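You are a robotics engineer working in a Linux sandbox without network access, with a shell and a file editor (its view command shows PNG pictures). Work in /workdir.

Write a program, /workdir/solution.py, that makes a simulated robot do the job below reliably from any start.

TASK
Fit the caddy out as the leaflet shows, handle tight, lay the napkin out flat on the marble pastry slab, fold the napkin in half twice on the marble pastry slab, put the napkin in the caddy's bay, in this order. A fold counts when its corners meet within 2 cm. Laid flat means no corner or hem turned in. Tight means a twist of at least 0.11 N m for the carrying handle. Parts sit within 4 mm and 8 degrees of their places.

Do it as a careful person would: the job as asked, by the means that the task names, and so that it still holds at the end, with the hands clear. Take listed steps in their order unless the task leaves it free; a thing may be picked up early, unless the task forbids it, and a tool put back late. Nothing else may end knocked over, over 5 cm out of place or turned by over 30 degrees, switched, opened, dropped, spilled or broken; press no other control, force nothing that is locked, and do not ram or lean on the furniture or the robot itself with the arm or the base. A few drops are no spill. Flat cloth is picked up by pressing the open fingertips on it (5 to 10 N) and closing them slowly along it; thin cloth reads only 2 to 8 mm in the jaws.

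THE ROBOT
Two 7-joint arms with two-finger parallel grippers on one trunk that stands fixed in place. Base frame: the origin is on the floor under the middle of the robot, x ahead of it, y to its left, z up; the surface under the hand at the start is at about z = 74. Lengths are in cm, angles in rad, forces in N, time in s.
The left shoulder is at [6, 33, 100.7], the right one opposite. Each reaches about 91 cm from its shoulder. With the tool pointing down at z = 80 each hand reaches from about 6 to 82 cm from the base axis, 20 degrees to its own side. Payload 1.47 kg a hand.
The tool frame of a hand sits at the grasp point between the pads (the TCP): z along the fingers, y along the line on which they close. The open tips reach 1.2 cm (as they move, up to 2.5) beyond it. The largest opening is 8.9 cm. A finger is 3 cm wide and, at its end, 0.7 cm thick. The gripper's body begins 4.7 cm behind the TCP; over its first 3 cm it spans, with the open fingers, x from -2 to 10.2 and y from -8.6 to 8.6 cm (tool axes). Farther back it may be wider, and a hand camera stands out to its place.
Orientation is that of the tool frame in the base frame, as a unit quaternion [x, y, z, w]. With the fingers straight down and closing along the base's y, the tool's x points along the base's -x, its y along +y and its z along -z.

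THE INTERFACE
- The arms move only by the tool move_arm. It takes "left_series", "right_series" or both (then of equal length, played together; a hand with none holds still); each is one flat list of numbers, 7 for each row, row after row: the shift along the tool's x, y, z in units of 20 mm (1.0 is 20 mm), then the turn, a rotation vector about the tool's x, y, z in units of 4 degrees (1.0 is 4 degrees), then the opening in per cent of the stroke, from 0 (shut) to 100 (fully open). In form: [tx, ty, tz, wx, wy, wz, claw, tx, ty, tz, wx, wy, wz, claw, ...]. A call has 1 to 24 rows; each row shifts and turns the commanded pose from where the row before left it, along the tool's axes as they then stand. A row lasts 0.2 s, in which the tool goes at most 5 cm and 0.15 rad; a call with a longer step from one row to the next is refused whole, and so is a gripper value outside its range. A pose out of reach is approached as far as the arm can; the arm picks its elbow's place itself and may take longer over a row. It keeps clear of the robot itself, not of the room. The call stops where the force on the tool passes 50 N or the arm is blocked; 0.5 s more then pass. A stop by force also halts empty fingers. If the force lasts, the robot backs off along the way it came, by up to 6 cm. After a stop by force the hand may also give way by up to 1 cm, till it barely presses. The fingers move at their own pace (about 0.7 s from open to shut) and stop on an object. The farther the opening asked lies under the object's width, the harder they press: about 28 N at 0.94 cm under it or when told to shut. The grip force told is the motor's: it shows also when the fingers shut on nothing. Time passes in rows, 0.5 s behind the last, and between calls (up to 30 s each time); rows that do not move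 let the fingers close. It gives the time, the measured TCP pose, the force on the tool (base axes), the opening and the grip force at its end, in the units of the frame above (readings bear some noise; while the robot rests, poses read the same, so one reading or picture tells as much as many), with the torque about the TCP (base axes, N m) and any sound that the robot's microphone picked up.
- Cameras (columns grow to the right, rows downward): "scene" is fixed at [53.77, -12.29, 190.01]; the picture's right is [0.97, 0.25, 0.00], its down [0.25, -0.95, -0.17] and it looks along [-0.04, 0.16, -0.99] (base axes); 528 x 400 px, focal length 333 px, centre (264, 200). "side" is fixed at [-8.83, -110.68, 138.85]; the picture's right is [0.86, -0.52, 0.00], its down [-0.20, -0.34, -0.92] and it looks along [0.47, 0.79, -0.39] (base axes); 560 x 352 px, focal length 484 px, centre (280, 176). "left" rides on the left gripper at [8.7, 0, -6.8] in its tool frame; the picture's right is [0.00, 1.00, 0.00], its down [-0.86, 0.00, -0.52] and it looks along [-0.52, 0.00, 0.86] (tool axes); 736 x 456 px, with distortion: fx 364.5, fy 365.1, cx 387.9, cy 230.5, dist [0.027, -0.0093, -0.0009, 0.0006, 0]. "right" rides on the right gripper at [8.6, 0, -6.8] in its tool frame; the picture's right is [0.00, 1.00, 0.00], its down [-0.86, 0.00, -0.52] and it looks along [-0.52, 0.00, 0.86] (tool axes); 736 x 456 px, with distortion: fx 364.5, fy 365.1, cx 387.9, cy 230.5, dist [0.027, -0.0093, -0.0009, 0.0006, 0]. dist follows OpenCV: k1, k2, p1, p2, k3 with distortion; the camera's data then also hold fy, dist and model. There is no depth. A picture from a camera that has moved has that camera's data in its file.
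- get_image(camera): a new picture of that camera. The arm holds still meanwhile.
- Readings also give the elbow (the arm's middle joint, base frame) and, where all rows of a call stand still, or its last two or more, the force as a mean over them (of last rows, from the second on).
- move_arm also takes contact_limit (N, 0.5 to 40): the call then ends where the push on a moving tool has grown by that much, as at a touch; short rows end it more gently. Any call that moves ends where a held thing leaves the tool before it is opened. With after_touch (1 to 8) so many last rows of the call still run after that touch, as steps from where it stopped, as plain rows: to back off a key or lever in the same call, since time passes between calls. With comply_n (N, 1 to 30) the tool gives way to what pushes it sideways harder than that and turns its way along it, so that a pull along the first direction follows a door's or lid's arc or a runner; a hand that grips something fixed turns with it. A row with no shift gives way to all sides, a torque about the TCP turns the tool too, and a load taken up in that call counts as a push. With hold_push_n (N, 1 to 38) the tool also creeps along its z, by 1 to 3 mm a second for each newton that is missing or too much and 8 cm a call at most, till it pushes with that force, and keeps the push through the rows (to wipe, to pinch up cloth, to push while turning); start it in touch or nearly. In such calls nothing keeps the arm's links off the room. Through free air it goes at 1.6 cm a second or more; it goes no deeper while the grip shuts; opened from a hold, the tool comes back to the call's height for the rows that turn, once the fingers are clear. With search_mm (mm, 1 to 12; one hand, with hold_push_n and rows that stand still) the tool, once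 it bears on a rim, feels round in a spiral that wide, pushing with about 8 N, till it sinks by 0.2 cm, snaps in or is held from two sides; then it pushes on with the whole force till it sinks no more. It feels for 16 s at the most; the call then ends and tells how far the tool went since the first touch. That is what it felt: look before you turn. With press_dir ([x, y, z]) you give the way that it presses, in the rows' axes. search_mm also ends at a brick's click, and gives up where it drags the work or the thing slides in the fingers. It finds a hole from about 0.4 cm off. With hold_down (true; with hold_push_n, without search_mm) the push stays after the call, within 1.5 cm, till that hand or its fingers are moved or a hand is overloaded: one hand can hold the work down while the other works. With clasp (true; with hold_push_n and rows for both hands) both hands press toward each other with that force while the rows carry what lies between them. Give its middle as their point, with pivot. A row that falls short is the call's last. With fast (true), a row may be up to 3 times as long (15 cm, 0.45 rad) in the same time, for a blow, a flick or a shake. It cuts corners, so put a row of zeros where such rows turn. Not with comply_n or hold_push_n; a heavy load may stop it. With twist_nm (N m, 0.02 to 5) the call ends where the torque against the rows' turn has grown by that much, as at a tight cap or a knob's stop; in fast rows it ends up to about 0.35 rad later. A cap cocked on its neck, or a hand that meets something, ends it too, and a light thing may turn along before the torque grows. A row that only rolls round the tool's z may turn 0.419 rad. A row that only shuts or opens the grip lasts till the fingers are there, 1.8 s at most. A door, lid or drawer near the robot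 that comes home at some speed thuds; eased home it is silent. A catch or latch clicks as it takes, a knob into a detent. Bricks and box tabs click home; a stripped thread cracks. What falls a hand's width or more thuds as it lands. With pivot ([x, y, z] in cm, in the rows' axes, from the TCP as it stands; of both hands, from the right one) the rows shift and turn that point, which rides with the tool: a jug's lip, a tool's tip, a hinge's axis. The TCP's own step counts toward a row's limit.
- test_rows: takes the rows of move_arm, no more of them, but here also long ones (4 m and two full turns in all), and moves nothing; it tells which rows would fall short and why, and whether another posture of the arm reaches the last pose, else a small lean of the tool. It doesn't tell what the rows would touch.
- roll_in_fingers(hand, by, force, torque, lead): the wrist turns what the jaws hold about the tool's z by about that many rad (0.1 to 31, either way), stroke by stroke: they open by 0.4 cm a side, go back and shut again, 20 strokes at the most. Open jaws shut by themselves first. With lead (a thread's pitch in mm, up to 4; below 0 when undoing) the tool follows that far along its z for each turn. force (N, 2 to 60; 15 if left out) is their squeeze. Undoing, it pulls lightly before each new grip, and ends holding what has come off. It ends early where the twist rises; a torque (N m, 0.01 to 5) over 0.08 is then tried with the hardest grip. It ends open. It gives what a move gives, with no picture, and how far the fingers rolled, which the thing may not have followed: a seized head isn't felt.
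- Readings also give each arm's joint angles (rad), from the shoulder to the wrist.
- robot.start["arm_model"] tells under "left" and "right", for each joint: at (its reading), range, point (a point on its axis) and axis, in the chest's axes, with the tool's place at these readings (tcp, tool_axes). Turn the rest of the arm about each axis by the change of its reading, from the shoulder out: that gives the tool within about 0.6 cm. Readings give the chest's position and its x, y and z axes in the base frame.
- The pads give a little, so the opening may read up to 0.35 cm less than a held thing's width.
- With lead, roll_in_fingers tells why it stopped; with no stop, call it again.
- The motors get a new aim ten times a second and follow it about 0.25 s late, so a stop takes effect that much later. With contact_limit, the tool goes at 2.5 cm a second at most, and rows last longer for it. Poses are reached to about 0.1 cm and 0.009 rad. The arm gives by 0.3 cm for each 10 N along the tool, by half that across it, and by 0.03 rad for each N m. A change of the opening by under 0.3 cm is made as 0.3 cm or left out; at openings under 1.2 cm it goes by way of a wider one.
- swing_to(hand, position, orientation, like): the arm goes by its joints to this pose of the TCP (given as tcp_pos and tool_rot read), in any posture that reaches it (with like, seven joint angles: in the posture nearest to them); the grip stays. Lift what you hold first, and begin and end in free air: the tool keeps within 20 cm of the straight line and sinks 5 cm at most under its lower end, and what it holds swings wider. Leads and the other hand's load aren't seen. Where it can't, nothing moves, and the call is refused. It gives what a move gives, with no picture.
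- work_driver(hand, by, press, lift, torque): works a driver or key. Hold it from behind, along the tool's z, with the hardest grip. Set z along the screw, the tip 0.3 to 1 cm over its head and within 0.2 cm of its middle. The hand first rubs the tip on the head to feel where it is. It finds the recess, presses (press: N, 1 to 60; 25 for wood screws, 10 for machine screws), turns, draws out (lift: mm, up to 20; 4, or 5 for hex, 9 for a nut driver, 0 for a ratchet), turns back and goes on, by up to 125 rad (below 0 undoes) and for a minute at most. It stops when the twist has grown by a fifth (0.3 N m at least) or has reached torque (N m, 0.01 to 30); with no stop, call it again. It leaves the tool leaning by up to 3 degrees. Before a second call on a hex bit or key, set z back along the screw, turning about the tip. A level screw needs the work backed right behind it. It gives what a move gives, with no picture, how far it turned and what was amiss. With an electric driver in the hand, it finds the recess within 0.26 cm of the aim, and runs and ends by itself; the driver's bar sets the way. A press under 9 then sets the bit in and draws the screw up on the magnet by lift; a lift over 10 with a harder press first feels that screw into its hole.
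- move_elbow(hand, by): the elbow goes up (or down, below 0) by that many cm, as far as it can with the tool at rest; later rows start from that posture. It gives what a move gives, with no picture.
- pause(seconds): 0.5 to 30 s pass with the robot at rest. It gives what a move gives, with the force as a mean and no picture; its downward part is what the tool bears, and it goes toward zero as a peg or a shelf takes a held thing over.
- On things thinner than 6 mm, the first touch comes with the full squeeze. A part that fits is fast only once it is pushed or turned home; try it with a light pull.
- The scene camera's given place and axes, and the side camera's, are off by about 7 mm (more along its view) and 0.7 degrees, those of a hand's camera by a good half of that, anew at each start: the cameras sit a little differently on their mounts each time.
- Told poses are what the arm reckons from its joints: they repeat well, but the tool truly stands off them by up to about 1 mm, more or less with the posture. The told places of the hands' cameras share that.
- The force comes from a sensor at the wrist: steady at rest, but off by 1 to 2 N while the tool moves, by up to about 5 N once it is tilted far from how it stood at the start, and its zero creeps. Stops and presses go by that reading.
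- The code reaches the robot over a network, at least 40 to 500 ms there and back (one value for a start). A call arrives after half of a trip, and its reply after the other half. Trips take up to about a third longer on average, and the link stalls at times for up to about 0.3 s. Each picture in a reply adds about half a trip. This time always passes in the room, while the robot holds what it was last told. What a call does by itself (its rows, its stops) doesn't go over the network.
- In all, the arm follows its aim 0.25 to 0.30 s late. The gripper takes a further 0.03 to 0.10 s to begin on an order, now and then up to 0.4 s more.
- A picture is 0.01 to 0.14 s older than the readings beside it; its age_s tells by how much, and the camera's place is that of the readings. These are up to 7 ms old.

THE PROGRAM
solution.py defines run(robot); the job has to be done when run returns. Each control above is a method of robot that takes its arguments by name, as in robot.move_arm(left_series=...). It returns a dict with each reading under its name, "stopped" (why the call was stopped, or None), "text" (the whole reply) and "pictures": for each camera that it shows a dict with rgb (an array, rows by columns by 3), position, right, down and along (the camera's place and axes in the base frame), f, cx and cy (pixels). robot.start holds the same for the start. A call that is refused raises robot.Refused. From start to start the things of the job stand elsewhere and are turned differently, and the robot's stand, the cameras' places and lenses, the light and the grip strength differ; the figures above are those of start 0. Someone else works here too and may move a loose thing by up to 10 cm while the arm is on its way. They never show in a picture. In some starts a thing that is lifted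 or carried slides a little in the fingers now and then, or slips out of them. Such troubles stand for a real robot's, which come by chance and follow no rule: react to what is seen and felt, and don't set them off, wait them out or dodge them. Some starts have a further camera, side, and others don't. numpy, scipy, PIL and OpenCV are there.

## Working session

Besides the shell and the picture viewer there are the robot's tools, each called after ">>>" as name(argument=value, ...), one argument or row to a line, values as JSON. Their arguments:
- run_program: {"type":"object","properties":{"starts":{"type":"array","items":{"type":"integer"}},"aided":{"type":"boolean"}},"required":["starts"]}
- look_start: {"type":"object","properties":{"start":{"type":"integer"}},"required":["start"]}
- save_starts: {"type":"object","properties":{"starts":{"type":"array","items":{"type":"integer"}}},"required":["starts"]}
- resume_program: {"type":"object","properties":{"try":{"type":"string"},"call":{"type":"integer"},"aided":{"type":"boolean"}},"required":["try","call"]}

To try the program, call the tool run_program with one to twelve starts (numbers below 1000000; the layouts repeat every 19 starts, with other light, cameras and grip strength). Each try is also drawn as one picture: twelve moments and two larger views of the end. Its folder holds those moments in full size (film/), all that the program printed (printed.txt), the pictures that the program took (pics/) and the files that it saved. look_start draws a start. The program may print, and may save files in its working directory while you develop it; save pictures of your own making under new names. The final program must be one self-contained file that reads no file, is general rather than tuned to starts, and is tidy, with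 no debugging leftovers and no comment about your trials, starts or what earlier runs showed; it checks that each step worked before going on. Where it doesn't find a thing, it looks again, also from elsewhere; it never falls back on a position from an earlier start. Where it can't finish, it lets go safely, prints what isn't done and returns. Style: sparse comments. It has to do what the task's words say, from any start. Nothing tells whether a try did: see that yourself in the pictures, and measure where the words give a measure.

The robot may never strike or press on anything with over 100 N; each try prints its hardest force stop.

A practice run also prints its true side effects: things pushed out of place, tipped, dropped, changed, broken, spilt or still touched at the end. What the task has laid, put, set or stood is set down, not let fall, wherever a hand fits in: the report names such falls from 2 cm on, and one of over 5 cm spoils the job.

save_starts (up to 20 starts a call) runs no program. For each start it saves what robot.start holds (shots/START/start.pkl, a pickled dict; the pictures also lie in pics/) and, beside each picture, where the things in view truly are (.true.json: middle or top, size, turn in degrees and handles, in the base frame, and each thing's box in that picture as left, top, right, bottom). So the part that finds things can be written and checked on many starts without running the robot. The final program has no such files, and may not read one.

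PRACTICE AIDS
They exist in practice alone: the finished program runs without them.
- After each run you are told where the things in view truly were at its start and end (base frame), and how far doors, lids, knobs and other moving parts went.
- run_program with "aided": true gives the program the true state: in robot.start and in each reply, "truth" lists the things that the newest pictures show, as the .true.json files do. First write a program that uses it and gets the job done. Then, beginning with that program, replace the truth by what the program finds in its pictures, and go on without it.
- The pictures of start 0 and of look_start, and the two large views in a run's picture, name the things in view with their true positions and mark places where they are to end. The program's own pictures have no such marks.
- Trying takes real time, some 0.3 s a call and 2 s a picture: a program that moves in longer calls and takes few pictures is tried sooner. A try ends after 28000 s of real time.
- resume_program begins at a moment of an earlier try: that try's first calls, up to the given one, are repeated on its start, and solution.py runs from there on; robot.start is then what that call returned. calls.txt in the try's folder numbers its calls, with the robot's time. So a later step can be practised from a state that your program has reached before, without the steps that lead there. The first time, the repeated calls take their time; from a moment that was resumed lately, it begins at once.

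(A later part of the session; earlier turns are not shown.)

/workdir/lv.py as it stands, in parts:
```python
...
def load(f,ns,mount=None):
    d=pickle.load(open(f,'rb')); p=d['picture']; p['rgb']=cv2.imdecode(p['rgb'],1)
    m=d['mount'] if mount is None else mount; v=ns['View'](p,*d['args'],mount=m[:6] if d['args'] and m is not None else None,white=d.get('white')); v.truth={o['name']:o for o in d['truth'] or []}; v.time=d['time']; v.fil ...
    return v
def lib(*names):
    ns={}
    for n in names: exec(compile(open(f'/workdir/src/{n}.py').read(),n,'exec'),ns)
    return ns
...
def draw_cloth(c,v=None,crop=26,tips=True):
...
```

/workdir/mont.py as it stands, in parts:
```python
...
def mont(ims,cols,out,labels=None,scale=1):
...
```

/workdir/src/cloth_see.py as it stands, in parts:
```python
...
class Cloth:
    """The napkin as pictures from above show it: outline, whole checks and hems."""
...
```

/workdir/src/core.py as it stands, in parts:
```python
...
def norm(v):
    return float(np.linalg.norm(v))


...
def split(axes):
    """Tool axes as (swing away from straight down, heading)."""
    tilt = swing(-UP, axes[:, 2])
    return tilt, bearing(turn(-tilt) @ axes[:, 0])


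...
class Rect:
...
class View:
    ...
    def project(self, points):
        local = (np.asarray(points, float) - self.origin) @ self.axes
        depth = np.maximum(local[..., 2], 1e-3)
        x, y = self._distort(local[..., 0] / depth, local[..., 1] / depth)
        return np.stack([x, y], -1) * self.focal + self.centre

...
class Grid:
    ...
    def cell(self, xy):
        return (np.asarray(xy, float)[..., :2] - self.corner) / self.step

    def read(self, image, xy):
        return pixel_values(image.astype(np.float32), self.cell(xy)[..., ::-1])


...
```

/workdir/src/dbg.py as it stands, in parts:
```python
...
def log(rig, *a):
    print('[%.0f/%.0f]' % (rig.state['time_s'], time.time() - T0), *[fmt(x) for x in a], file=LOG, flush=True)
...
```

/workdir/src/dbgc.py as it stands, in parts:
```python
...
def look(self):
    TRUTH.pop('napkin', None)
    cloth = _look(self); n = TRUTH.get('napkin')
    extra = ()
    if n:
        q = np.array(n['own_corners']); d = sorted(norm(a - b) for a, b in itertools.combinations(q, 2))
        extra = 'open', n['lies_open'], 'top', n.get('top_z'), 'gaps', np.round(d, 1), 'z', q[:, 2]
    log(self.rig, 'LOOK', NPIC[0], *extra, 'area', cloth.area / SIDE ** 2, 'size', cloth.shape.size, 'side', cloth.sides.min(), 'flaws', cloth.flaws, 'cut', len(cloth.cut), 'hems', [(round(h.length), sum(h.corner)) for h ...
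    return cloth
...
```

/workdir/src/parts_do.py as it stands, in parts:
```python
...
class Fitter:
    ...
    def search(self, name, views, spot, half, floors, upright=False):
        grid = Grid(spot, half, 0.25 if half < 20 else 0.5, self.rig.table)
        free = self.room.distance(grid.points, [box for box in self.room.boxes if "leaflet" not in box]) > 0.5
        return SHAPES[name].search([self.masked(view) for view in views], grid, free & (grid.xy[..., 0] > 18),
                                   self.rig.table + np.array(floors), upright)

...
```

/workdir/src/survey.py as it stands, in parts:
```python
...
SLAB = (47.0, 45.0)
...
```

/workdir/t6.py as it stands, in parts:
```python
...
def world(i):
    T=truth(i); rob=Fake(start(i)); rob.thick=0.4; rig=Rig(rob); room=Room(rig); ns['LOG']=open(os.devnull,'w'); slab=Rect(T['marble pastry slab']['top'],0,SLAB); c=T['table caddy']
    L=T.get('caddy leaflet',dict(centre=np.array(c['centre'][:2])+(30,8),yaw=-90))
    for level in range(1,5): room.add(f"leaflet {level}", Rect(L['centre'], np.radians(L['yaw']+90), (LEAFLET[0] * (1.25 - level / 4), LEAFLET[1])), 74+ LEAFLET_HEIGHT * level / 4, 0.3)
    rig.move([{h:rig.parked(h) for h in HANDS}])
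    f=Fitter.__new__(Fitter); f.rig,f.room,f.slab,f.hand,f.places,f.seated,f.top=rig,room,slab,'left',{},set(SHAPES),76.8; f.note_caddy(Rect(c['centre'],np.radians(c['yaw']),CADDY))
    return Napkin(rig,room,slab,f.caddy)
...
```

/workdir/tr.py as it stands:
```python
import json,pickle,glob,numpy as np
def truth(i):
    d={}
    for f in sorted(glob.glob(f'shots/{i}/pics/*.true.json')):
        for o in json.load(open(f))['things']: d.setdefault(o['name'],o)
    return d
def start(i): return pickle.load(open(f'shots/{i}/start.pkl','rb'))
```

```bash
cd /workdir; cat src/core.py
```

```text
"""Fits out the table caddy, then lays out, folds and stows the napkin."""
import copy
import itertools
import math
from contextlib import suppress
from functools import cached_property

import cv2
import numpy as np
from scipy import ndimage
from scipy.optimize import least_squares
from scipy.spatial.transform import Rotation

HANDS = ("left", "right")
UP = np.array([0.0, 0.0, 1.0])
STROKE = 8.9
TIP, FINGER = 2.45, 1.5
CAMERA = np.array([8.7, 0, -6.8])


class Failed(Exception):
    """A step that cannot be done."""


class Halted(Exception):
    """A move that ended before its goal."""


class Slipped(Halted):
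    """A move that ended because a held thing left the fingers."""


# ---------------------------------------------------------------- geometry

def unit(v):
    v = np.asarray(v, float)
    return v / (np.linalg.norm(v, axis=-1, keepdims=True) + 1e-12)


def norm(v):
    return float(np.linalg.norm(v))


def wrap(angle):
    return (angle + np.pi) % (2 * np.pi) - np.pi


def ray(angle):
    return np.array([math.cos(angle), math.sin(angle)])


def bearing(v):
    return math.atan2(v[1], v[0])


def across(v):
    return np.array([-v[1], v[0]])


def at(xy, z):
    xy = np.asarray(xy, float)[..., :2]
    return np.concatenate([xy, np.broadcast_to(z, xy.shape[:-1])[..., None]], -1)


def ramp(value, zero, one):
    return np.clip((value - zero) / (one - zero), 0, 1)


def turn(rotvec):
    return Rotation.from_rotvec(rotvec).as_matrix()


def rotvec(matrix):
    return Rotation.from_matrix(matrix).as_rotvec()


def swing(start, end):
    """The rotation vector of the shortest turn from one direction to another."""
    normal = np.cross(start, end)
    return unit(normal) * math.atan2(norm(normal), np.dot(start, end))


def tool(heading, lean=0.0, toward=None):
    """Tool axes with the camera's side at `heading` and the fingers leaning toward `toward`."""
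    c, s = ray(heading)
    toward = heading if toward is None else toward
    tilt = np.stack([lean * np.sin(toward), -lean * np.cos(toward), 0 * lean], -1)
    return turn(tilt) @ np.array([[c, s, 0], [s, -c, 0], [0, 0, -1.0]])


def split(axes):
    """Tool axes as (swing away from straight down, heading)."""
    tilt = swing(-UP, axes[:, 2])
    return tilt, bearing(turn(-tilt) @ axes[:, 0])


def aimed(eye, target, heading):
    """The pose at which the hand's camera stands at `eye` and has `target` in the clear part of its picture."""
    axes = tool(heading)
    axes = turn(swing(axes @ (-0.36, 0, 0.93), target - eye)) @ axes
    return eye - axes @ CAMERA, axes


def tip_length(width):
    return float(np.interp(width, [0, 1.7, 3.5, 5.3, 7.1, 8.9], [2.45, 2.52, 2.44, 2.25, 1.83, 1.22]))


def lattice(*axes):
    return np.stack(np.meshgrid(*axes, indexing="ij"), -1).reshape(-1, len(axes)).astype(float)


class Rect:
    def __init__(self, centre, angle, size=(0, 0)):
        self.centre, self.angle, self.size = np.asarray(centre, float)[:2], angle, np.asarray(size, float)
        self.axes = np.array([ray(angle), across(ray(angle))])

    def local(self, xy):
        return (np.asarray(xy, float)[..., :2] - self.centre) @ self.axes.T

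    def world(self, local):
        return self.centre + np.asarray(local, float)[..., :2] @ self.axes

    def margin(self, xy):
        """How far inside the rectangle; below zero outside."""
        return (self.size / 2 - abs(self.local(xy))).min(-1)

    def corners(self):
        return self.world(np.array([(-1, -1), (1, -1), (1, 1), (-1, 1)]) * self.size / 2)


# ---------------------------------------------------------------- pictures

def pixel_values(image, pixels):
    flat = pixels.astype(np.float32).reshape(-1, 2)
    values = cv2.remap(image, np.resize(flat, (len(flat) // 512 + 1, 512, 2)), None, cv2.INTER_LINEAR)
    return values.reshape((-1,) + image.shape[2:])[:len(flat)].reshape(pixels.shape[:-1] + image.shape[2:])


class View:
    """A picture with the place of its camera."""

    def __init__(self, picture, hand=None, pose=None, width=None, mount=None, white=None):
        self.rgb = np.asarray(picture["rgb"])
        self.hand, self.pose, self.width, self.white = hand, pose, width, white
        axes = np.array([picture["right"], picture["down"], picture["along"]], float).T
        self.told = (np.array(picture["position"], float), Rotation.from_matrix(axes).as_matrix())
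        self.focal = np.array([picture["f"], picture.get("fy", picture["f"])], float)
        self.centre = np.array([picture["cx"], picture["cy"]], float) - 0.5
        self.dist = np.array(picture.get("dist", np.zeros(5)), float)
        self.correct(np.zeros(6) if mount is None else mount)
        self.clear = np.ones(self.rgb.shape[:2], np.float32)
        if pose is not None:
            half, tip = width / 2, tip_length(width) + 0.3
            for side in (-1, 1):
                corners = [(x, side * y, z) for x in (-1.8, 1.8)
                           for y, z in ((half - 0.2, tip), (half + 1.2, tip), (half - 0.2, -4.7),
                                        (half + 2.4, tip - 4.2), (half + 4.4, -4.7))]
                self.hide(pose[0] + np.array(corners) @ pose[1].T)

    def correct(self, mount):
        origin, axes = self.told
        self.origin, self.axes = origin + axes @ mount[:3], axes @ turn(mount[3:])
        return self

    def hide(self, points):
        cv2.fillConvexPoly(self.clear, cv2.convexHull(self.project(points).round().astype(np.int32)), 0)

    def without(self, hulls):
        """The same picture with these bodies masked."""
        view = copy.copy(self)
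        view.clear = self.clear.copy()
        for points in hulls:
            if ((points - self.origin) @ self.axes[:, 2]).min() > 1:
                view.hide(points)
        return view

    def _distort(self, x, y):
        k1, k2, p1, p2, k3 = self.dist
        x, y = np.clip(x, -9, 9), np.clip(y, -9, 9)
        r2 = np.minimum(x * x + y * y, 2.5)
        gain = 1 + r2 * (k1 + r2 * (k2 + r2 * k3))
        return (x * gain + 2 * p1 * x * y + p2 * (r2 + 2 * x * x),
                y * gain + p1 * (r2 + 2 * y * y) + 2 * p2 * x * y)

    def project(self, points):
        local = (np.asarray(points, float) - self.origin) @ self.axes
        depth = np.maximum(local[..., 2], 1e-3)
        x, y = self._distort(local[..., 0] / depth, local[..., 1] / depth)
        return np.stack([x, y], -1) * self.focal + self.centre

    def sample(self, image, points):
        return pixel_values(image, self.project(points))

    def sees(self, points):
        return self.sample(self.clear, points) > 0.99

    @cached_property
    def soft(self):
        return cv2.GaussianBlur(self.rgb.astype(np.float32), (0, 0), 0.8) + 4

    @cached_property
    def paints(self):
        """How much each pixel looks like each of the things' surfaces, from 0 to 1."""
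        red, light, blue = np.moveaxis(np.log(self.soft / np.float32(self.white)), -1, 0)
        red, blue = red - light, blue - light
        walnut = ramp(red + 0.6 * blue, 0.09, 0.16) * ramp(light, -0.45, -0.7)
        return {"silver": ramp(blue, -0.2, -0.08) * ramp(red, 0.14, 0.07) * ramp(light, -1.3, -0.9),
                "cream": ramp(light, -0.95, -0.65) * ramp(blue, -0.48, -0.33),
                "black": ramp(light, -0.85, -1.25) * (1 - walnut * ramp(blue, -0.35, -0.25)),
                "green": ramp(red + 0.38 * blue, -0.04, -0.12) * ramp(red, 0.17, 0.1),
                "yellow": ramp(blue, -0.42, -0.62) * ramp(red, 0.07, 0.13) * ramp(red + 0.4 * blue, 0.05, 0.0),
                "walnut": walnut, "dark": ramp(light, -0.6, -1.0)}


class Grid:
    """A level map: rows run along x, columns along y."""

    def __init__(self, centre, half, step, z):
        self.step, self.z = step, z
        self.corner = np.asarray(centre[:2], float) - half
        self.shape = tuple(int(round(n)) + 1 for n in 2 * np.broadcast_to(half, 2) / step)
        self.xy = self.place(np.moveaxis(np.indices(self.shape), 0, -1))
        self.points = at(self.xy, z)

    def place(self, cells):
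        return self.corner + np.asarray(cells, float) * self.step

    def cell(self, xy):
        return (np.asarray(xy, float)[..., :2] - self.corner) / self.step

    def read(self, image, xy):
        return pixel_values(image.astype(np.float32), self.cell(xy)[..., ::-1])


def fit_edges(views, curves, spread, reaches=(6, 3.5, 2.5)):
    """Shifts a model onto the edges in the pictures; gives the shift and the share of edges found in place.

    curves(view, shift) gives the edge points in sight as a function of the shift, and their directions.
    Each picture may also be off by about a pixel as a whole.
    """
    count, spread = len(spread), np.array(spread, float)
    x = np.zeros(count + 2 * len(views))
    for reach in reaches:
        steps, slopes, gaps, weights, total = np.arange(-reach, reach + 0.1, 0.5), [], [], [], 0
        for index, view in enumerate(views):
            points, ways = curves(view, x[:count] * spread)
            pixels = view.project(points(x[:count] * spread))
            normals = unit(view.project(points(x[:count] * spread) + 0.01 * ways) - pixels)[:, ::-1] * (-1, 1)
            slope, own = np.zeros((len(pixels), len(x))), slice(count + 2 * index, count + 2 * index + 2)
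            for i, nudge in enumerate(0.01 * np.eye(count)):
                slope[:, i] = 100 * ((view.project(points((x[:count] + nudge) * spread)) - pixels) * normals).sum(1)
            slope[:, own] = 0.6 * normals
            probes = (pixels + 0.6 * x[own])[:, None] + steps[:, None] * normals[:, None]
            ahead, behind = (pixel_values(view.soft, probes + side * normals[:, None]) for side in (1, -1))
            change = (ahead - behind) / (ahead + behind + 1).mean(1, keepdims=True)
            change = 2 * np.linalg.norm(2 * change - change[..., 1:2] * (1.6, 1.3, 1.6), axis=-1)
            peak = np.argmax(change * np.exp(-0.7 * (steps / reach) ** 2), 1)
            strength = change[np.arange(len(peak)), peak]
            near = np.maximum(change - 0.7 * strength[:, None], 0) * (abs(steps - steps[peak, None]) < 2.1) + 1e-9
            seen = pixel_values(view.clear, probes).min(1) > 0.99
            slopes.append(slope)
            gaps.append(near @ steps / near.sum(1) + slope @ x)
            weights.append(seen * ramp(strength, 0.05, 0.14))
            total += seen.sum()
        slopes, gaps, weights = map(np.concatenate, (slopes, gaps, weights))
        for _ in range(8):
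            misfit = slopes @ x - gaps
            trust = 0.5 * weights / (1 + (misfit / (0.25 * reach)) ** 2)
            x = np.linalg.solve(slopes.T * trust @ slopes + np.eye(len(x)), slopes.T * trust @ gaps)
    return x[:count] * spread, float(weights @ ramp(abs(misfit), 1.6, 0.8) / max(total, 20))


# ---------------------------------------------------------------- robot

class Rig:
    """The two arms and their cameras, addressed by poses in the base frame."""

    def __init__(self, robot):
        self.robot, self.state = robot, robot.start
        self.grip = dict.fromkeys(HANDS, 100.0)
        self.mount, self.white = {}, {}
        chest = np.array(robot.start["chest position"], float)
        model = robot.start["arm_model"]
        self.shoulder = {hand: chest + model[hand]["point"][0] for hand in HANDS}
        self.sense = {hand: -np.sign(np.dot(model[hand]["axis"][6], model[hand]["tool_axes"][2]))
                      for hand in HANDS}
        self.home = {hand: [*model[hand]["at"][:6], 0.0] for hand in HANDS}
        self.table = 74.0

    def pose(self, hand):
        return (np.array(self.state[hand + "_tcp_pos"], float),
                Rotation.from_quat(self.state[hand + "_tool_rot"]).as_matrix())

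    def width(self, hand):
        return float(self.state[hand + "_gripper_width"])

    def force(self, hand):
        return np.array(self.state.get(hand + "_mean force", self.state[hand + "_ft_force"]), float)

    def outward(self, hand, point):
        return bearing(np.asarray(point)[:2] - self.shoulder[hand][:2])

    def wrist(self, hand):
        """How far the camera's side is turned from pointing away from the shoulder."""
        position, axes = self.pose(hand)
        joint = self.sense[hand] * self.state[hand + "_joint angles"][6]
        return joint + wrap(split(axes)[1] - self.outward(hand, position) - joint)

    def slack(self, hand, position, axes):
        """How much farther the arm could stretch, or fold, at this pose."""
        arm = position - 24.7 * axes[..., 2] - self.shoulder[hand]
        along = (arm * axes[..., 2]).sum(-1)
        stretch = np.hypot(along, np.sqrt((arm * arm).sum(-1) - along ** 2) - 7.6)
        return np.min([64.4 - stretch, np.linalg.norm(arm[..., :2], axis=-1) - 20.0, position[..., 0] - 21.0], axis=0)

    def in_reach(self, hand, position, axes):
        """The nearest pose toward or away from the shoulder that the arm reaches."""
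        shifts = np.arange(-40, 40, 0.5)
        positions = position + np.outer(shifts, at(ray(self.outward(hand, position)), 0))
        return positions[np.argmax(np.minimum(self.slack(hand, positions, axes), 0.6) - 0.01 * abs(shifts))], axes

    def call(self, name, **arguments):
        try:
            self.state = getattr(self.robot, name)(**arguments)
        except self.robot.Refused as refusal:
            raise Halted(str(refusal)) from refusal
        return self.state["stopped"]

    def look(self, camera):
        hand = ()
        if camera in HANDS:
            self.call("pause", seconds=0.5)
            hand = camera, self.pose(camera), self.width(camera), self.mount.get(camera)
        return View(self.picture(camera), *hand, white=self.white.get(camera))

    def picture(self, camera):
        return self.robot.get_image(camera=camera)["pictures"][camera]

    def leg(self, hand, start, end, wrist, step):
        """The poses between two poses, turning the way that the wrist can."""
        (p0, r0), (p1, r1) = start, end
        (swing0, heading0), (swing1, heading1) = split(r0), split(r1)
        spin = wrap(heading1 - heading0)
        after = wrist + spin - wrap(self.outward(hand, p1) - self.outward(hand, p0))
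        if abs(after) > max(np.pi, abs(wrist)) and abs(spin) > 0.15:
            spin, after = spin - math.copysign(2 * np.pi, after), after - math.copysign(2 * np.pi, after)
        tilt = norm(swing1 - swing0)
        turning = math.hypot(spin, tilt) + 0.3 * min(abs(spin), tilt)
        count = max(norm(p1 - p0) / step, turning / 0.145, 1)

        def pose_at(t):
            return p0 + t * (p1 - p0), turn(swing0 + t * (swing1 - swing0)) @ tool(heading0 + t * spin)

        return math.ceil(count - 1e-6), pose_at, after

    def trace(self, stations, step=4.5):
        """Each hand's (position, axes, grip) row by row, through stations that give hands such a triple.

        None keeps a value; a station may also give its own "step" and a least number of "rows".
        """
        hands = [hand for hand in HANDS if any(hand in station for station in stations)]
        trace = {hand: [(*self.pose(hand), self.grip[hand])] for hand in hands}
        wrist = {hand: self.wrist(hand) for hand in hands}
        for station in stations:
            legs = {}
            for hand in hands:
                given = tuple(station.get(hand, ())) + (None,) * 3
                position, axes, grip = (old if new is None else new for old, new in zip(trace[hand][-1], given))
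                rows, pose_at, wrist[hand] = self.leg(hand, trace[hand][-1][:2], (position, axes), wrist[hand],
                                                      station.get("step", step))
                legs[hand] = rows, pose_at, float(np.clip(grip, 0, 100))
            count = max(max(rows for rows, _, _ in legs.values()), station.get("rows", 1))
            for hand, (_, pose_at, grip) in legs.items():
                trace[hand] += [(*pose_at((i + 1) / count), grip) for i in range(count)]
        return trace

    def play(self, rows, **options):
        """Runs rows for one hand or both; tells whether they ended at a touch that was asked for."""
        total = len(next(iter(rows.values())))
        size = math.ceil(total / math.ceil(total / 24))
        for first in range(0, total, size):
            parts = {hand: part[first:first + size] for hand, part in rows.items()}
            self.grip.update({hand: part[-1][6] for hand, part in parts.items()})
            stopped = self.call("move_arm", **options, **{hand + "_series": [float(v) for row in part for v in row]
                                                          for hand, part in parts.items()})
            if stopped and "left the tool" in stopped:
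                raise Slipped(stopped)
            if stopped and ("passed its limit" in stopped or "blocked" in stopped):
                raise Halted(stopped)
            if stopped:
                return True
        return False

    @staticmethod
    def rows(trace):
        return [[*(r0.T @ (p1 - p0) / 2), *(np.degrees(rotvec(r0.T @ r1)) / 4), grip]
                for (p0, r0, _), (p1, r1, grip) in zip(trace, trace[1:])]

    def possible(self, stations):
        """Asks the robot whether its arms could follow the stations."""
        series = {}
        for hand, trace in self.trace(stations).items():
            picks = np.unique(np.linspace(0, len(trace) - 1, 25).round().astype(int))
            series[hand + "_series"] = np.ravel(self.rows([trace[i] for i in picks])).tolist()
        try:
            return "fall short" not in self.robot.test_rows(**series)["text"]
        except self.robot.Refused:
            return True

    def move(self, stations, step=4.5, **options):
        traces = self.trace(stations, step)
        touched = self.play({hand: self.rows(trace) for hand, trace in traces.items()}, **options)
        if not options and any(norm(self.pose(hand)[0] - trace[-1][0]) > 1.5 for hand, trace in traces.items()):
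            raise Halted("a pose is out of reach")
        return touched

    def go(self, hand, *stops, step=4.5, **options):
        return self.move([{hand: stop} for stop in stops], step, **options)

    def above(self, hand, height, grip=None):
        """The hand's pose, raised if it is lower than this over the table."""
        position, axes = self.pose(hand)
        return *self.in_reach(hand, at(position, max(position[2], self.table + height)), axes), grip

    def over(self, hand, spot, height, offset=(0, 0)):
        """The pose for a picture of a spot on the table."""
        eye = at(np.add(spot[:2], offset), self.table + height)
        return self.in_reach(hand, *aimed(eye, at(spot, self.table), self.outward(hand, spot)))

    def parked(self, hand):
        side = np.sign(self.shoulder[hand][1])
        return at(self.shoulder[hand][:2] + [34, 10 * side], self.table + 34), tool(0.3 * side, 0.25)
```

```bash
cd /workdir; cat lv.py mont.py; cat > c11.py <<'E'
# c11.py RUN COLS start[:a-b|:i,j] ...
from lv import *
import re,glob
from tr import truth
ns=lib('core','survey','cloth_see'); globals().update(ns)
run=sys.argv[1]; N=int(sys.argv[2]); ims=[];lab=[]
TRU=os.environ.get('TRU')
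for a in sys.argv[3:]:
    s,_,sel=a.partition(':'); s=int(s)
    want=None
    if sel:
        want=set()
        for q in sel.split(','):
            lo,_,hi=q.partition('-'); want|=set(range(int(lo),int(hi or lo)+1))
    d=f'runs/{run}_start{s}'
    txt=open(d+'/log.txt').read(); parts=txt.split('LOOK ')[1:]; slab=Rect(truth(s%19)['marble pastry slab']['top'],0,SLAB)
    for p in parts:
        k=int(p.split()[0])
        if want and k not in want: continue
        m=re.search(r'LAY (\w+) \[(\S+), (\S+)\] (\S+) (\S+) sense (\S+)',p); o=re.search(r'open (\S+)',p)
        vs=[load(glob.glob(f'{d}/view_{k:03d}_*.pkl')[0],ns)]
        if (f:=glob.glob(f'{d}/view_{k-1:03d}_*.pkl')) and vs[0].time-(w:=load(f[0],ns)).time<8: vs.insert(0,w)
        v=vs[-1]; c=Cloth(vs,v.truth['napkin']['centre'] if v.truth and 'napkin' in v.truth else slab.centre,74.2,slab)
        if m:
            fr=Rect((float(m[2]),float(m[3])),np.radians(float(m[4])))
            for q in fr.world([(0,float(m[5])/2),(0,-float(m[5])/2)]): cv2.circle(c.rgb,tuple(int(round(t)) for t in c.grid.cell(q)[::-1]),9,(0,255,255),2)
        W=1800//N; ims.append(cv2.resize(draw_cloth(c,v,crop=int(os.environ.get('CROP',23)),tips=False),(W,W),interpolation=cv2.INTER_AREA)); lab.append(f"{s}#{k} {o and o[1]} {m[1]+m[6] if m else ''}")
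mont(ims,N,'/tmp/a.png',lab)
E
python c11.py 044 5 64:13-17 66:15-19 58:22-24 59:19-22 68:25-27 69:23-24
```

```text
import os,sys,pickle,glob,cv2,numpy as np
sys.path.insert(0,'/workdir/src')
from mont import mont
def load(f,ns,mount=None):
    d=pickle.load(open(f,'rb')); p=d['picture']; p['rgb']=cv2.imdecode(p['rgb'],1)
    m=d['mount'] if mount is None else mount; v=ns['View'](p,*d['args'],mount=m[:6] if d['args'] and m is not None else None,white=d.get('white')); v.truth={o['name']:o for o in d['truth'] or []}; v.time=d['time']; v.file=f; v.table=d['table']
    return v
def lib(*names):
    ns={}
    for n in names: exec(compile(open(f'/workdir/src/{n}.py').read(),n,'exec'),ns)
    return ns
def top(im): return np.ascontiguousarray(im[::-1,::-1,::-1] if im.ndim==3 else im[::-1,::-1])
def draw_cloth(c,v=None,crop=26,tips=True):
    im=c.rgb.copy(); im[~c.seen]//=2; g=c.grid
    P=lambda xy:tuple(int(round(t)) for t in g.cell(xy)[::-1])
    for p in c.outline: im[P(p)[1],P(p)[0]]=(255,255,0)
    for ce,a in c.checks: cv2.circle(im,P(ce),3,(255,255,255),-1)
    for h in c.hems: cv2.line(im,P(h.ends[0]),P(h.ends[1]),(255,0,255),2); cv2.circle(im,P(h.ends[0]),5,(0,0,255),[1,2,-1][int(2*h.corner[0])]); cv2.circle(im,P(h.ends[1]),5,(0,0,255),[1,2,-1][int(2*h.corner[1])])
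    if v is not None and 'napkin' in v.truth:
        for q in v.truth['napkin']['own_corners']: cv2.circle(im,P(q),3,(255,0,0),-1)
    x,y=P(c.centre); n=int(crop/g.step); im=cv2.copyMakeBorder(im,n,n,n,n,0)[y:y+2*n,x:x+2*n]
    im=top(im)
    if tips:
        for sc,p,o in c.tips()[:3]:
            q=P(p); q=(n-(q[0]-x),n-(q[1]-y)); cv2.putText(im,'%.1f'%sc,q,0,0.5,(255,0,0),2); cv2.circle(im,q,2,(255,0,0),-1)
    return im
import sys,cv2,numpy as np
def mont(ims,cols,out,labels=None,scale=1):
    h=max(i.shape[0] for i in ims); w=max(i.shape[1] for i in ims)
    rows=(len(ims)+cols-1)//cols
    M=np.zeros((rows*h,cols*w,3),np.uint8)
    for k,i in enumerate(ims):
        if i.ndim==2: i=cv2.cvtColor(i,cv2.COLOR_GRAY2BGR)
        r,c=divmod(k,cols); M[r*h:r*h+i.shape[0],c*w:c*w+i.shape[1]]=i
        if labels: cv2.putText(M,str(labels[k]),(c*w+4,r*h+18),0,0.6,(0,255,255),2)
    if scale!=1: M=cv2.resize(M,None,fx=scale,fy=scale,interpolation=cv2.INTER_AREA if scale<1 else cv2.INTER_CUBIC)
    cv2.imwrite(out,M)
if __name__=='__main__':
    out=sys.argv[1]; cols=int(sys.argv[2]); sc=float(sys.argv[3]); fs=sys.argv[4:]
    mont([cv2.imread(f) for f in fs],cols,out,[f.split('/')[-1][:-4] if len(fs)>1 else '' for f in fs],sc)
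```

View /tmp/a.png

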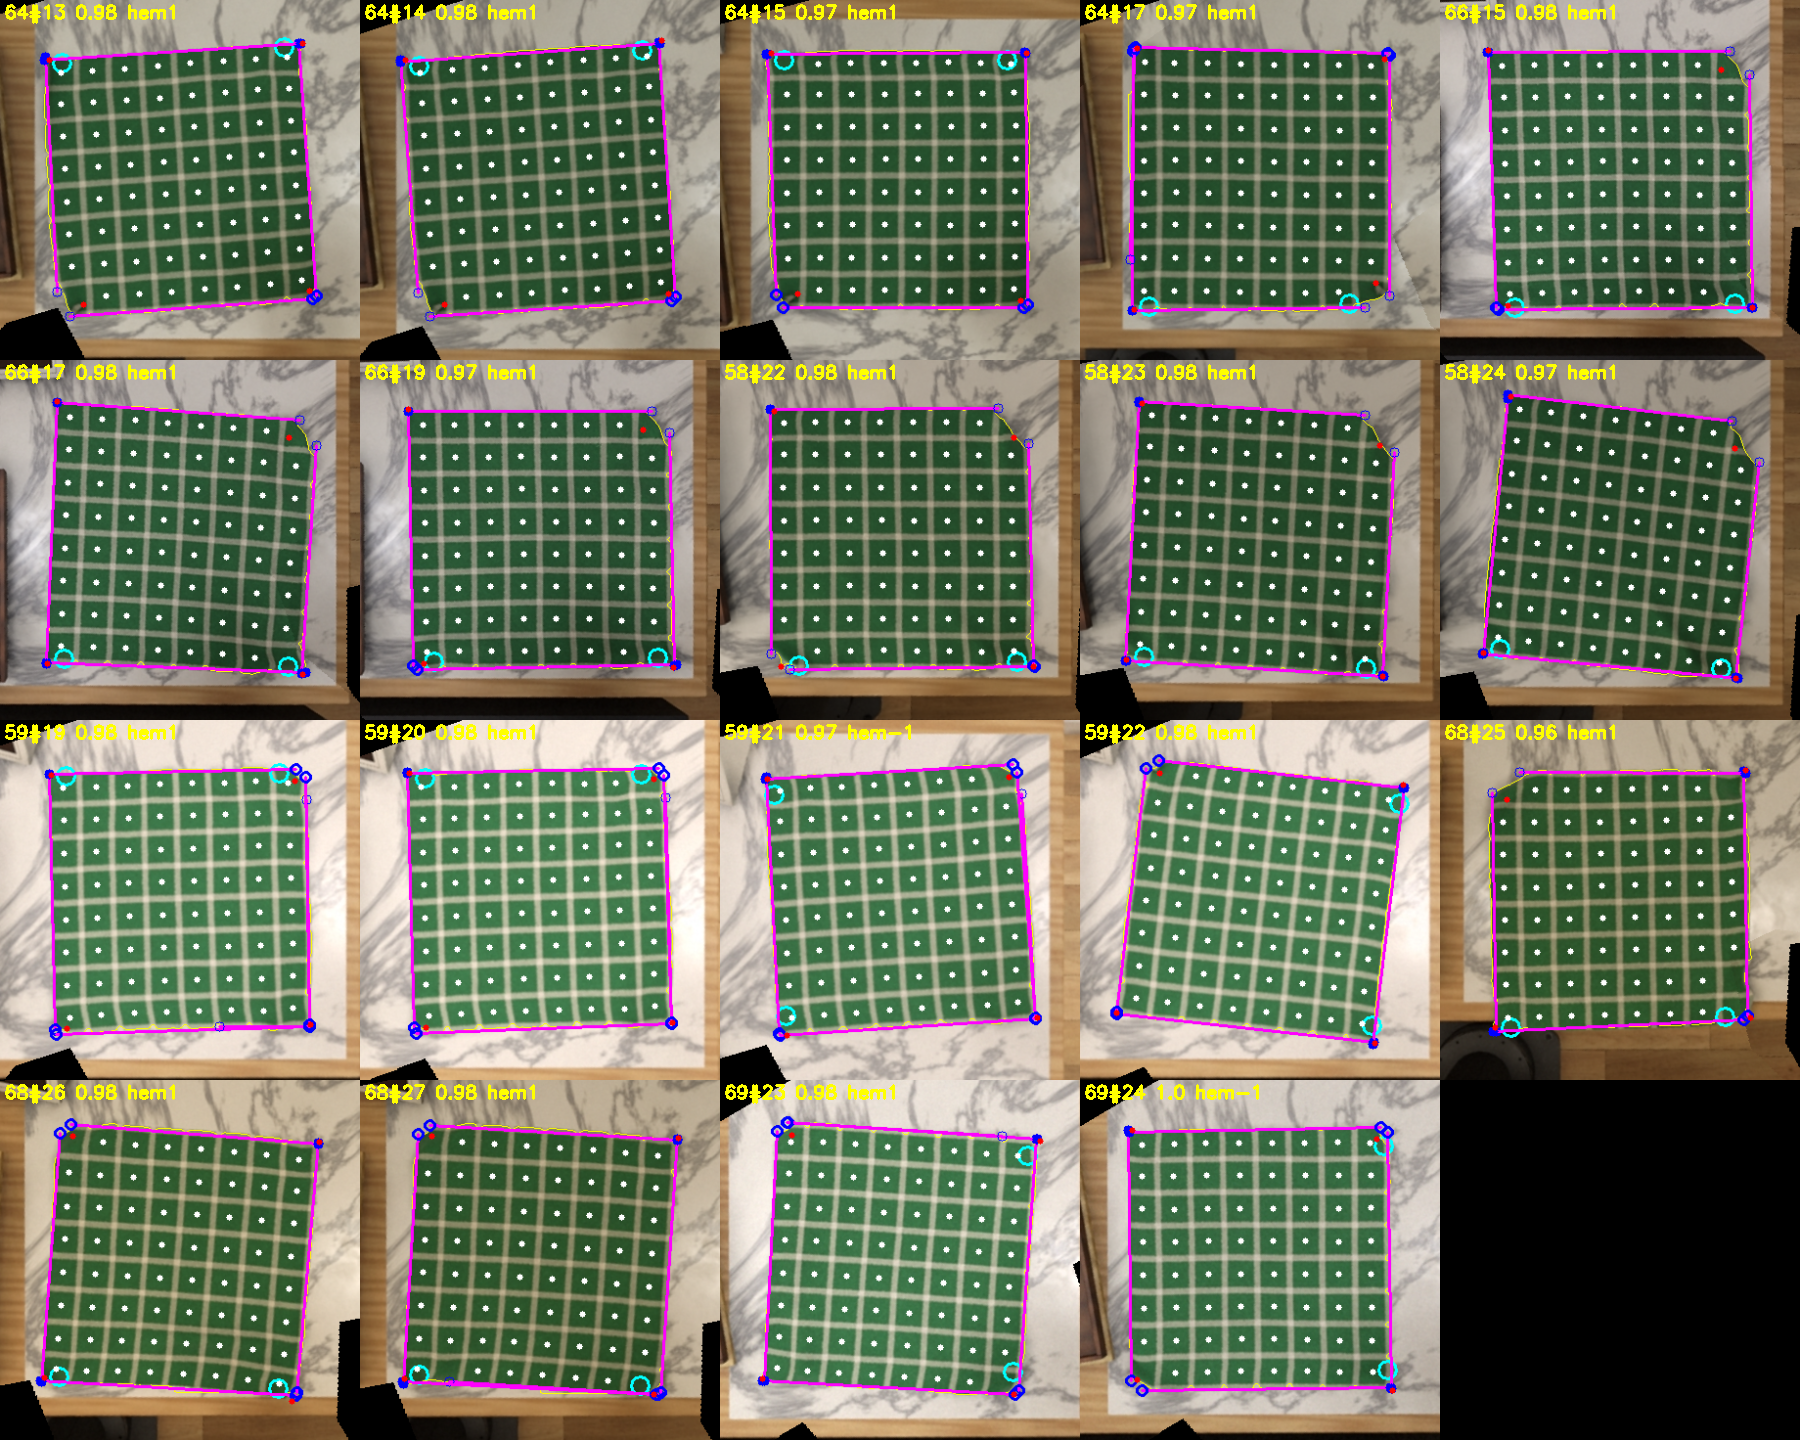

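```bash
cd /workdir; cat > c12.py <<'E'
# corner history: per look, tuck of each own corner (when open>0.85), and where the pinches fell relative to own corners
from lv import *
import re,glob,itertools
ns=lib('core'); globals().update(ns)
run=sys.argv[1]
for s in sys.argv[2:]:
    d=f'runs/{run}_start{s}'; print('==',s)
    for p in open(d+'/log.txt').read().split('LOOK ')[1:]:
        k=int(p.split()[0]); m=re.search(r'LAY (\w+) \[(\S+), (\S+)\] (\S+) (\S+) sense (\S+)',p)
        D=pickle.load(open(glob.glob(f'{d}/view_{k:03d}_*.pkl')[0],'rb')); n=[o for o in D['truth'] if o['name']=='napkin']
        if not n: continue
        n=n[0]; q=np.array(n['own_corners']); t=''
        if n['lies_open']>0.85:
            t=' '.join('%.1f(%.1f)'%(66-sum(sorted(norm(q[i,:2]-q[j,:2]) for j in range(4) if j!=i)[:2]),q[i,2]-74) for i in range(4))
        if m:
            fr=Rect((float(m[2]),float(m[3])),np.radians(float(m[4]))); sp=float(m[5])
            pts=fr.world([(0,sp/2),(0,-sp/2)] if sp else [(0,0)])
            t+='  '+m[1]+m[6]+' '+' '.join('c%d@%.1f'%(np.argmin(np.linalg.norm(q[:,:2]-x,axis=1)),np.linalg.norm(q[:,:2]-x,axis=1).min()) for x in pts)+' '+' '.join(w.replace(' ','') for w in re.findall(r'widths (\[.*?\])',p))
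        print(k,n['lies_open'],t)
E
python c12.py 044 66 64 58 59; python - <<'E'
from lv import *
ns=lib('core'); globals().update(ns)
ims=[];lab=[]
for s,k in ((66,15),(66,25),(64,15),(64,20),(58,22),(59,19),(69,23),(68,26)):
    v=load(glob.glob(f'runs/044_start{s}/view_{k:03d}_*.pkl')[0],ns); q=np.array(v.truth['napkin']['own_corners'])
    i=np.argmin([sum(sorted(norm(a[:2]-b[:2]) for b in q)[1:3]) for a in q])
    x,y=v.project(q[i]).astype(int); im=cv2.copyMakeBorder(v.rgb,50,50,50,50,0)[y:y+100,x:x+100]
    im=cv2.resize(im[...,::-1],(400,400),interpolation=cv2.INTER_CUBIC); cv2.circle(im,(200,200),2,(0,0,255),-1); ims.append(im); lab.append(f'{s}#{k} z{q[i,2]}')
mont(ims,4,'/tmp/a.png',lab)
E
```

```text
== 66
10 0.27   tip1 c3@3.0 [0.2] [0.2] [0.2]
11 0.56   part1 c0@14.0 c0@2.5 [0.48,0.76] [0.16,0.2] [0.16,0.2]
12 0.67   hem1 c0@2.9 c1@1.6 [0.2,0.0]
13 0.68   hem1 c0@2.6 c1@0.6 [0.2,0.24] [0.2,0.24] [0.2,0.24]
15 0.98 4.0(0.2) 2.0(1.5) 3.4(0.1) 5.4(0.1)  hem1 c0@2.3 c1@1.0 [0.2,0.16] [0.2,0.12] [0.2,0.12]
17 0.98 3.0(0.3) -0.4(0.1) 2.4(0.1) 5.8(0.1)  hem1 c0@2.2 c1@2.3 [0.2,0.52] [0.2,0.16] [0.2,0.16]
19 0.97 3.6(0.5) 1.7(0.1) 3.5(0.1) 5.4(0.1)  hem1 c0@2.3 c1@1.2 [0.2,0.16] [0.2,0.16] [0.2,0.16]
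21 0.99 3.4(0.5) 0.9(0.1) 2.9(0.1) 5.5(0.1)  hem1 c0@2.5 c1@1.0 [0.68,0.64] [0.2,0.16] [0.2,0.16]
23 0.99 3.2(0.5) 0.8(0.1) 2.8(0.1) 5.2(0.1)  hem1 c0@2.4 c1@1.3 [0.2,0.8] [0.2,0.16] [0.2,0.16]
24 0.98 2.9(0.5) 0.0(0.1) 2.4(0.1) 5.3(0.1)  hem-1 c0@2.5 c1@1.9 [0.2,0.16] [0.2,0.16] [0.2,0.16]
25 0.9 8.7(0.7) 5.7(0.5) 8.6(0.1) 11.7(2.1)  hem1 c2@2.4 c1@1.2 [0.2,0.8] [0.2,0.2] [0.2,0.2]
26 0.88 7.9(0.9) 6.3(0.3) 9.2(0.1) 10.8(2.6)  hem-1 c1@3.3 c0@3.6 [0.0,0.76]
27 0.88 7.7(0.5) 6.9(0.2) 9.7(0.1) 10.4(2.6)  hem1 c2@2.5 c1@1.7 [0.2,0.2] [0.2,0.2] [0.2,0.2]
28 0.88 7.4(0.6) 6.8(0.2) 10.0(0.4) 10.7(2.6)  hem1 c2@2.3 c1@1.9 [0.16,0.2] [0.16,0.16] [0.16,0.16]
29 0.88 7.6(0.7) 6.2(0.2) 9.5(0.3) 10.9(2.6)  hem1 c2@2.6 c1@1.7 [0.2,0.72] [0.2,0.0]
30 0.79   tip-1 c2@4.1 [0.12] [0.08] [0.08]
== 64
10 0.28   tip-1 c2@2.8 [0.19] [0.19] [0.19]
11 0.37   part-1 c1@11.2 c0@1.3 [0.17,0.17] [0.17,0.17] [0.17,0.17]
12 0.55   part-1 c1@2.6 c0@6.1 [0.19,0.55] [0.19,0.17] [0.19,0.17]
13 0.98 5.5(0.8) 1.9(2.0) 1.8(0.1) 5.4(1.2)  hem1 c1@1.6 c2@2.5 [0.0,0.0]
14 0.98 5.7(0.7) 1.5(0.7) 0.9(0.1) 5.1(1.2)  hem1 c1@1.9 c2@2.7 [0.19,0.17] [0.19,0.17] [0.19,0.17]
15 0.97 6.5(1.0) 2.4(0.1) 1.8(0.1) 5.9(1.2)  hem1 c1@1.9 c2@2.6 [0.19,0.19] [0.19,0.19] [0.19,0.19]
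17 0.97 6.3(1.0) 1.6(0.1) 1.1(0.1) 5.8(1.2)  hem1 c0@4.2 c1@2.0 [0.17,0.19] [0.17,0.19] [0.17,0.19]
19 0.99 7.5(1.1) 3.0(0.1) 0.9(0.1) 5.3(1.2)  hem1 c1@2.1 c2@2.4 [0.17,0.17] [0.17,0.17] [0.17,0.17]
20 0.98 6.1(1.0) 1.8(0.1) 2.0(0.1) 6.3(1.2)  hem1 c1@2.1 c2@2.6 [0.17,0.19] [0.17,0.19] [0.17,0.19]
22 0.99 7.1(1.0) 3.3(0.1) 1.4(0.1) 5.2(1.2)  hem1 c1@1.8 c2@2.2 [0.17,1.13] [0.17,1.13] [0.17,0.0]
23 0.38   tip-1 c0@2.2 [0.17] [0.17] [0.17]
24 0.46   tip1 c3@4.0 [0.55] [0.24] [0.24]
25 0.27   tip-1 c2@2.1 [1.08] [0.19] [0.19]
26 0.35   tip-1 c3@1.7 [0.0]
27 0.35   tip-1 c1@3.8 [0.19] [0.19] [0.19]
28 0.35   tip-1 c0@0.9 [0.24] [0.24] [0.24]
== 58
10 0.26   tip1 c3@2.9 [0.2] [0.2] [0.2]
11 0.57   part-1 c1@2.5 c2@14.2 
12 0.57   part-1 c1@2.5 c2@13.9 
13 0.57   part1 c1@2.6 c2@13.7 
14 0.57   tip1 c1@2.6 [0.2] [0.2] [0.2]
15 0.68   part-1 c3@2.1 c0@14.0 [0.0,0.17]
16 0.67   part-1 c3@1.0 c0@12.6 [0.17,0.2] [0.17,0.2] [0.17,0.2]
17 0.6   hem-1 c3@2.6 c2@2.2 [0.61,0.17] [0.17,0.17] [0.2,0.17]
18 0.84   hem1 c0@2.8 c1@3.2 [0.0,0.51]
19 0.93 3.6(0.1) 1.1(0.1) 4.7(0.1) 7.2(0.1)  hem1 c0@2.6 c1@1.8 [0.0,0.71]
20 0.93 3.4(0.1) 0.7(0.1) 4.1(0.1) 6.9(0.1)  hem-1 c2@2.1 c3@3.0 [0.65,0.51] [0.0,0.17]
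21 0.91 3.4(0.1) 0.4(0.1) 5.0(0.1) 8.0(0.1)  hem1 c0@3.4 c1@1.8 [0.2,0.51] [0.2,0.17] [0.2,0.17]
22 0.98 4.5(0.1) 1.2(0.1) 2.6(0.1) 5.9(0.1)  hem1 c0@2.2 c1@2.3 [0.2,0.17] [0.2,0.17] [0.2,0.17]
23 0.98 3.6(0.1) 0.3(0.1) 2.3(0.1) 5.6(0.1)  hem1 c0@2.3 c1@2.3 [0.2,0.07] [0.2,0.07] [0.2,0.03]
24 0.97 4.1(0.1) 0.6(0.1) 3.6(0.1) 7.2(0.1)  hem1 c0@2.2 c1@2.3 [0.2,0.2] [0.2,0.2] [0.2,0.2]
25 0.98 3.0(0.1) 1.7(0.1) 2.6(0.1) 3.9(1.3)  hem1 c2@1.8 c3@2.8 [0.0,0.17]
== 59
10 0.26   tip-1 c2@1.1 [0.16] [0.16] [0.16]
11 0.3   part1 c2@10.2 c1@10.2 [0.19,0.83] [0.19,0.19] [0.19,0.19]
12 0.42   part-1 c0@6.7 c2@2.4 [0.19,0.0]
13 0.43   tip1 c3@10.5 [0.19] [0.19] [0.19]
14 0.32   part-1 c0@9.1 c2@2.1 [0.64,0.51] [0.16,0.16] [0.16,0.16]
15 0.67   part1 c1@8.5 c0@2.6 [0.0,0.0]
16 0.66   part-1 c1@8.2 c0@2.4 [0.56,0.0]
17 0.68   part1 c1@6.3 c0@2.5 [0.56,0.19] [0.19,0.19] [0.16,0.19]
18 0.87 9.2(0.1) 14.3(0.3) 6.3(0.3) 1.1(0.1)  hem1 c0@2.6 c3@1.6 [0.16,0.16] [0.16,0.16] [0.16,0.16]
19 0.98 3.5(0.1) 3.5(0.1) 2.3(0.3) 2.3(0.1)  hem1 c2@1.9 c1@2.3 [0.0,0.0]
20 0.98 3.2(0.1) 3.4(0.1) 2.1(0.4) 1.9(0.1)  hem1 c2@2.1 c1@1.8 [0.16,0.56] [0.16,0.19] [0.16,0.19]
21 0.97 2.9(0.1) 4.2(0.1) 2.3(1.1) 1.0(0.1)  hem-1 c3@2.5 c2@2.2 [0.16,0.19] [0.16,0.19] [0.16,0.19]
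22 0.98 1.7(0.1) 3.7(1.4) 1.6(0.1) -0.4(0.7)  hem1 c2@2.4 c3@2.3 [0.16,0.0]
23 0.98 2.4(0.1) 3.7(1.4) 2.4(0.1) 1.2(0.8)  hem1 c2@2.6 c3@2.4 [0.16,0.19] [0.16,0.19] [0.16,0.19]
24 0.98 1.7(0.1) 3.4(1.4) 2.6(0.2) 0.9(0.2)  hem-1 c2@2.6 c3@2.6 [0.19,0.19] [0.16,0.19] [0.16,0.19]
25 0.89 7.4(0.1) 8.1(0.1) 8.0(4.8) 7.3(0.4)  hem1 c3@2.6 c2@1.9 [0.72,0.64] [0.19,0.16] [0.19,0.16]
```

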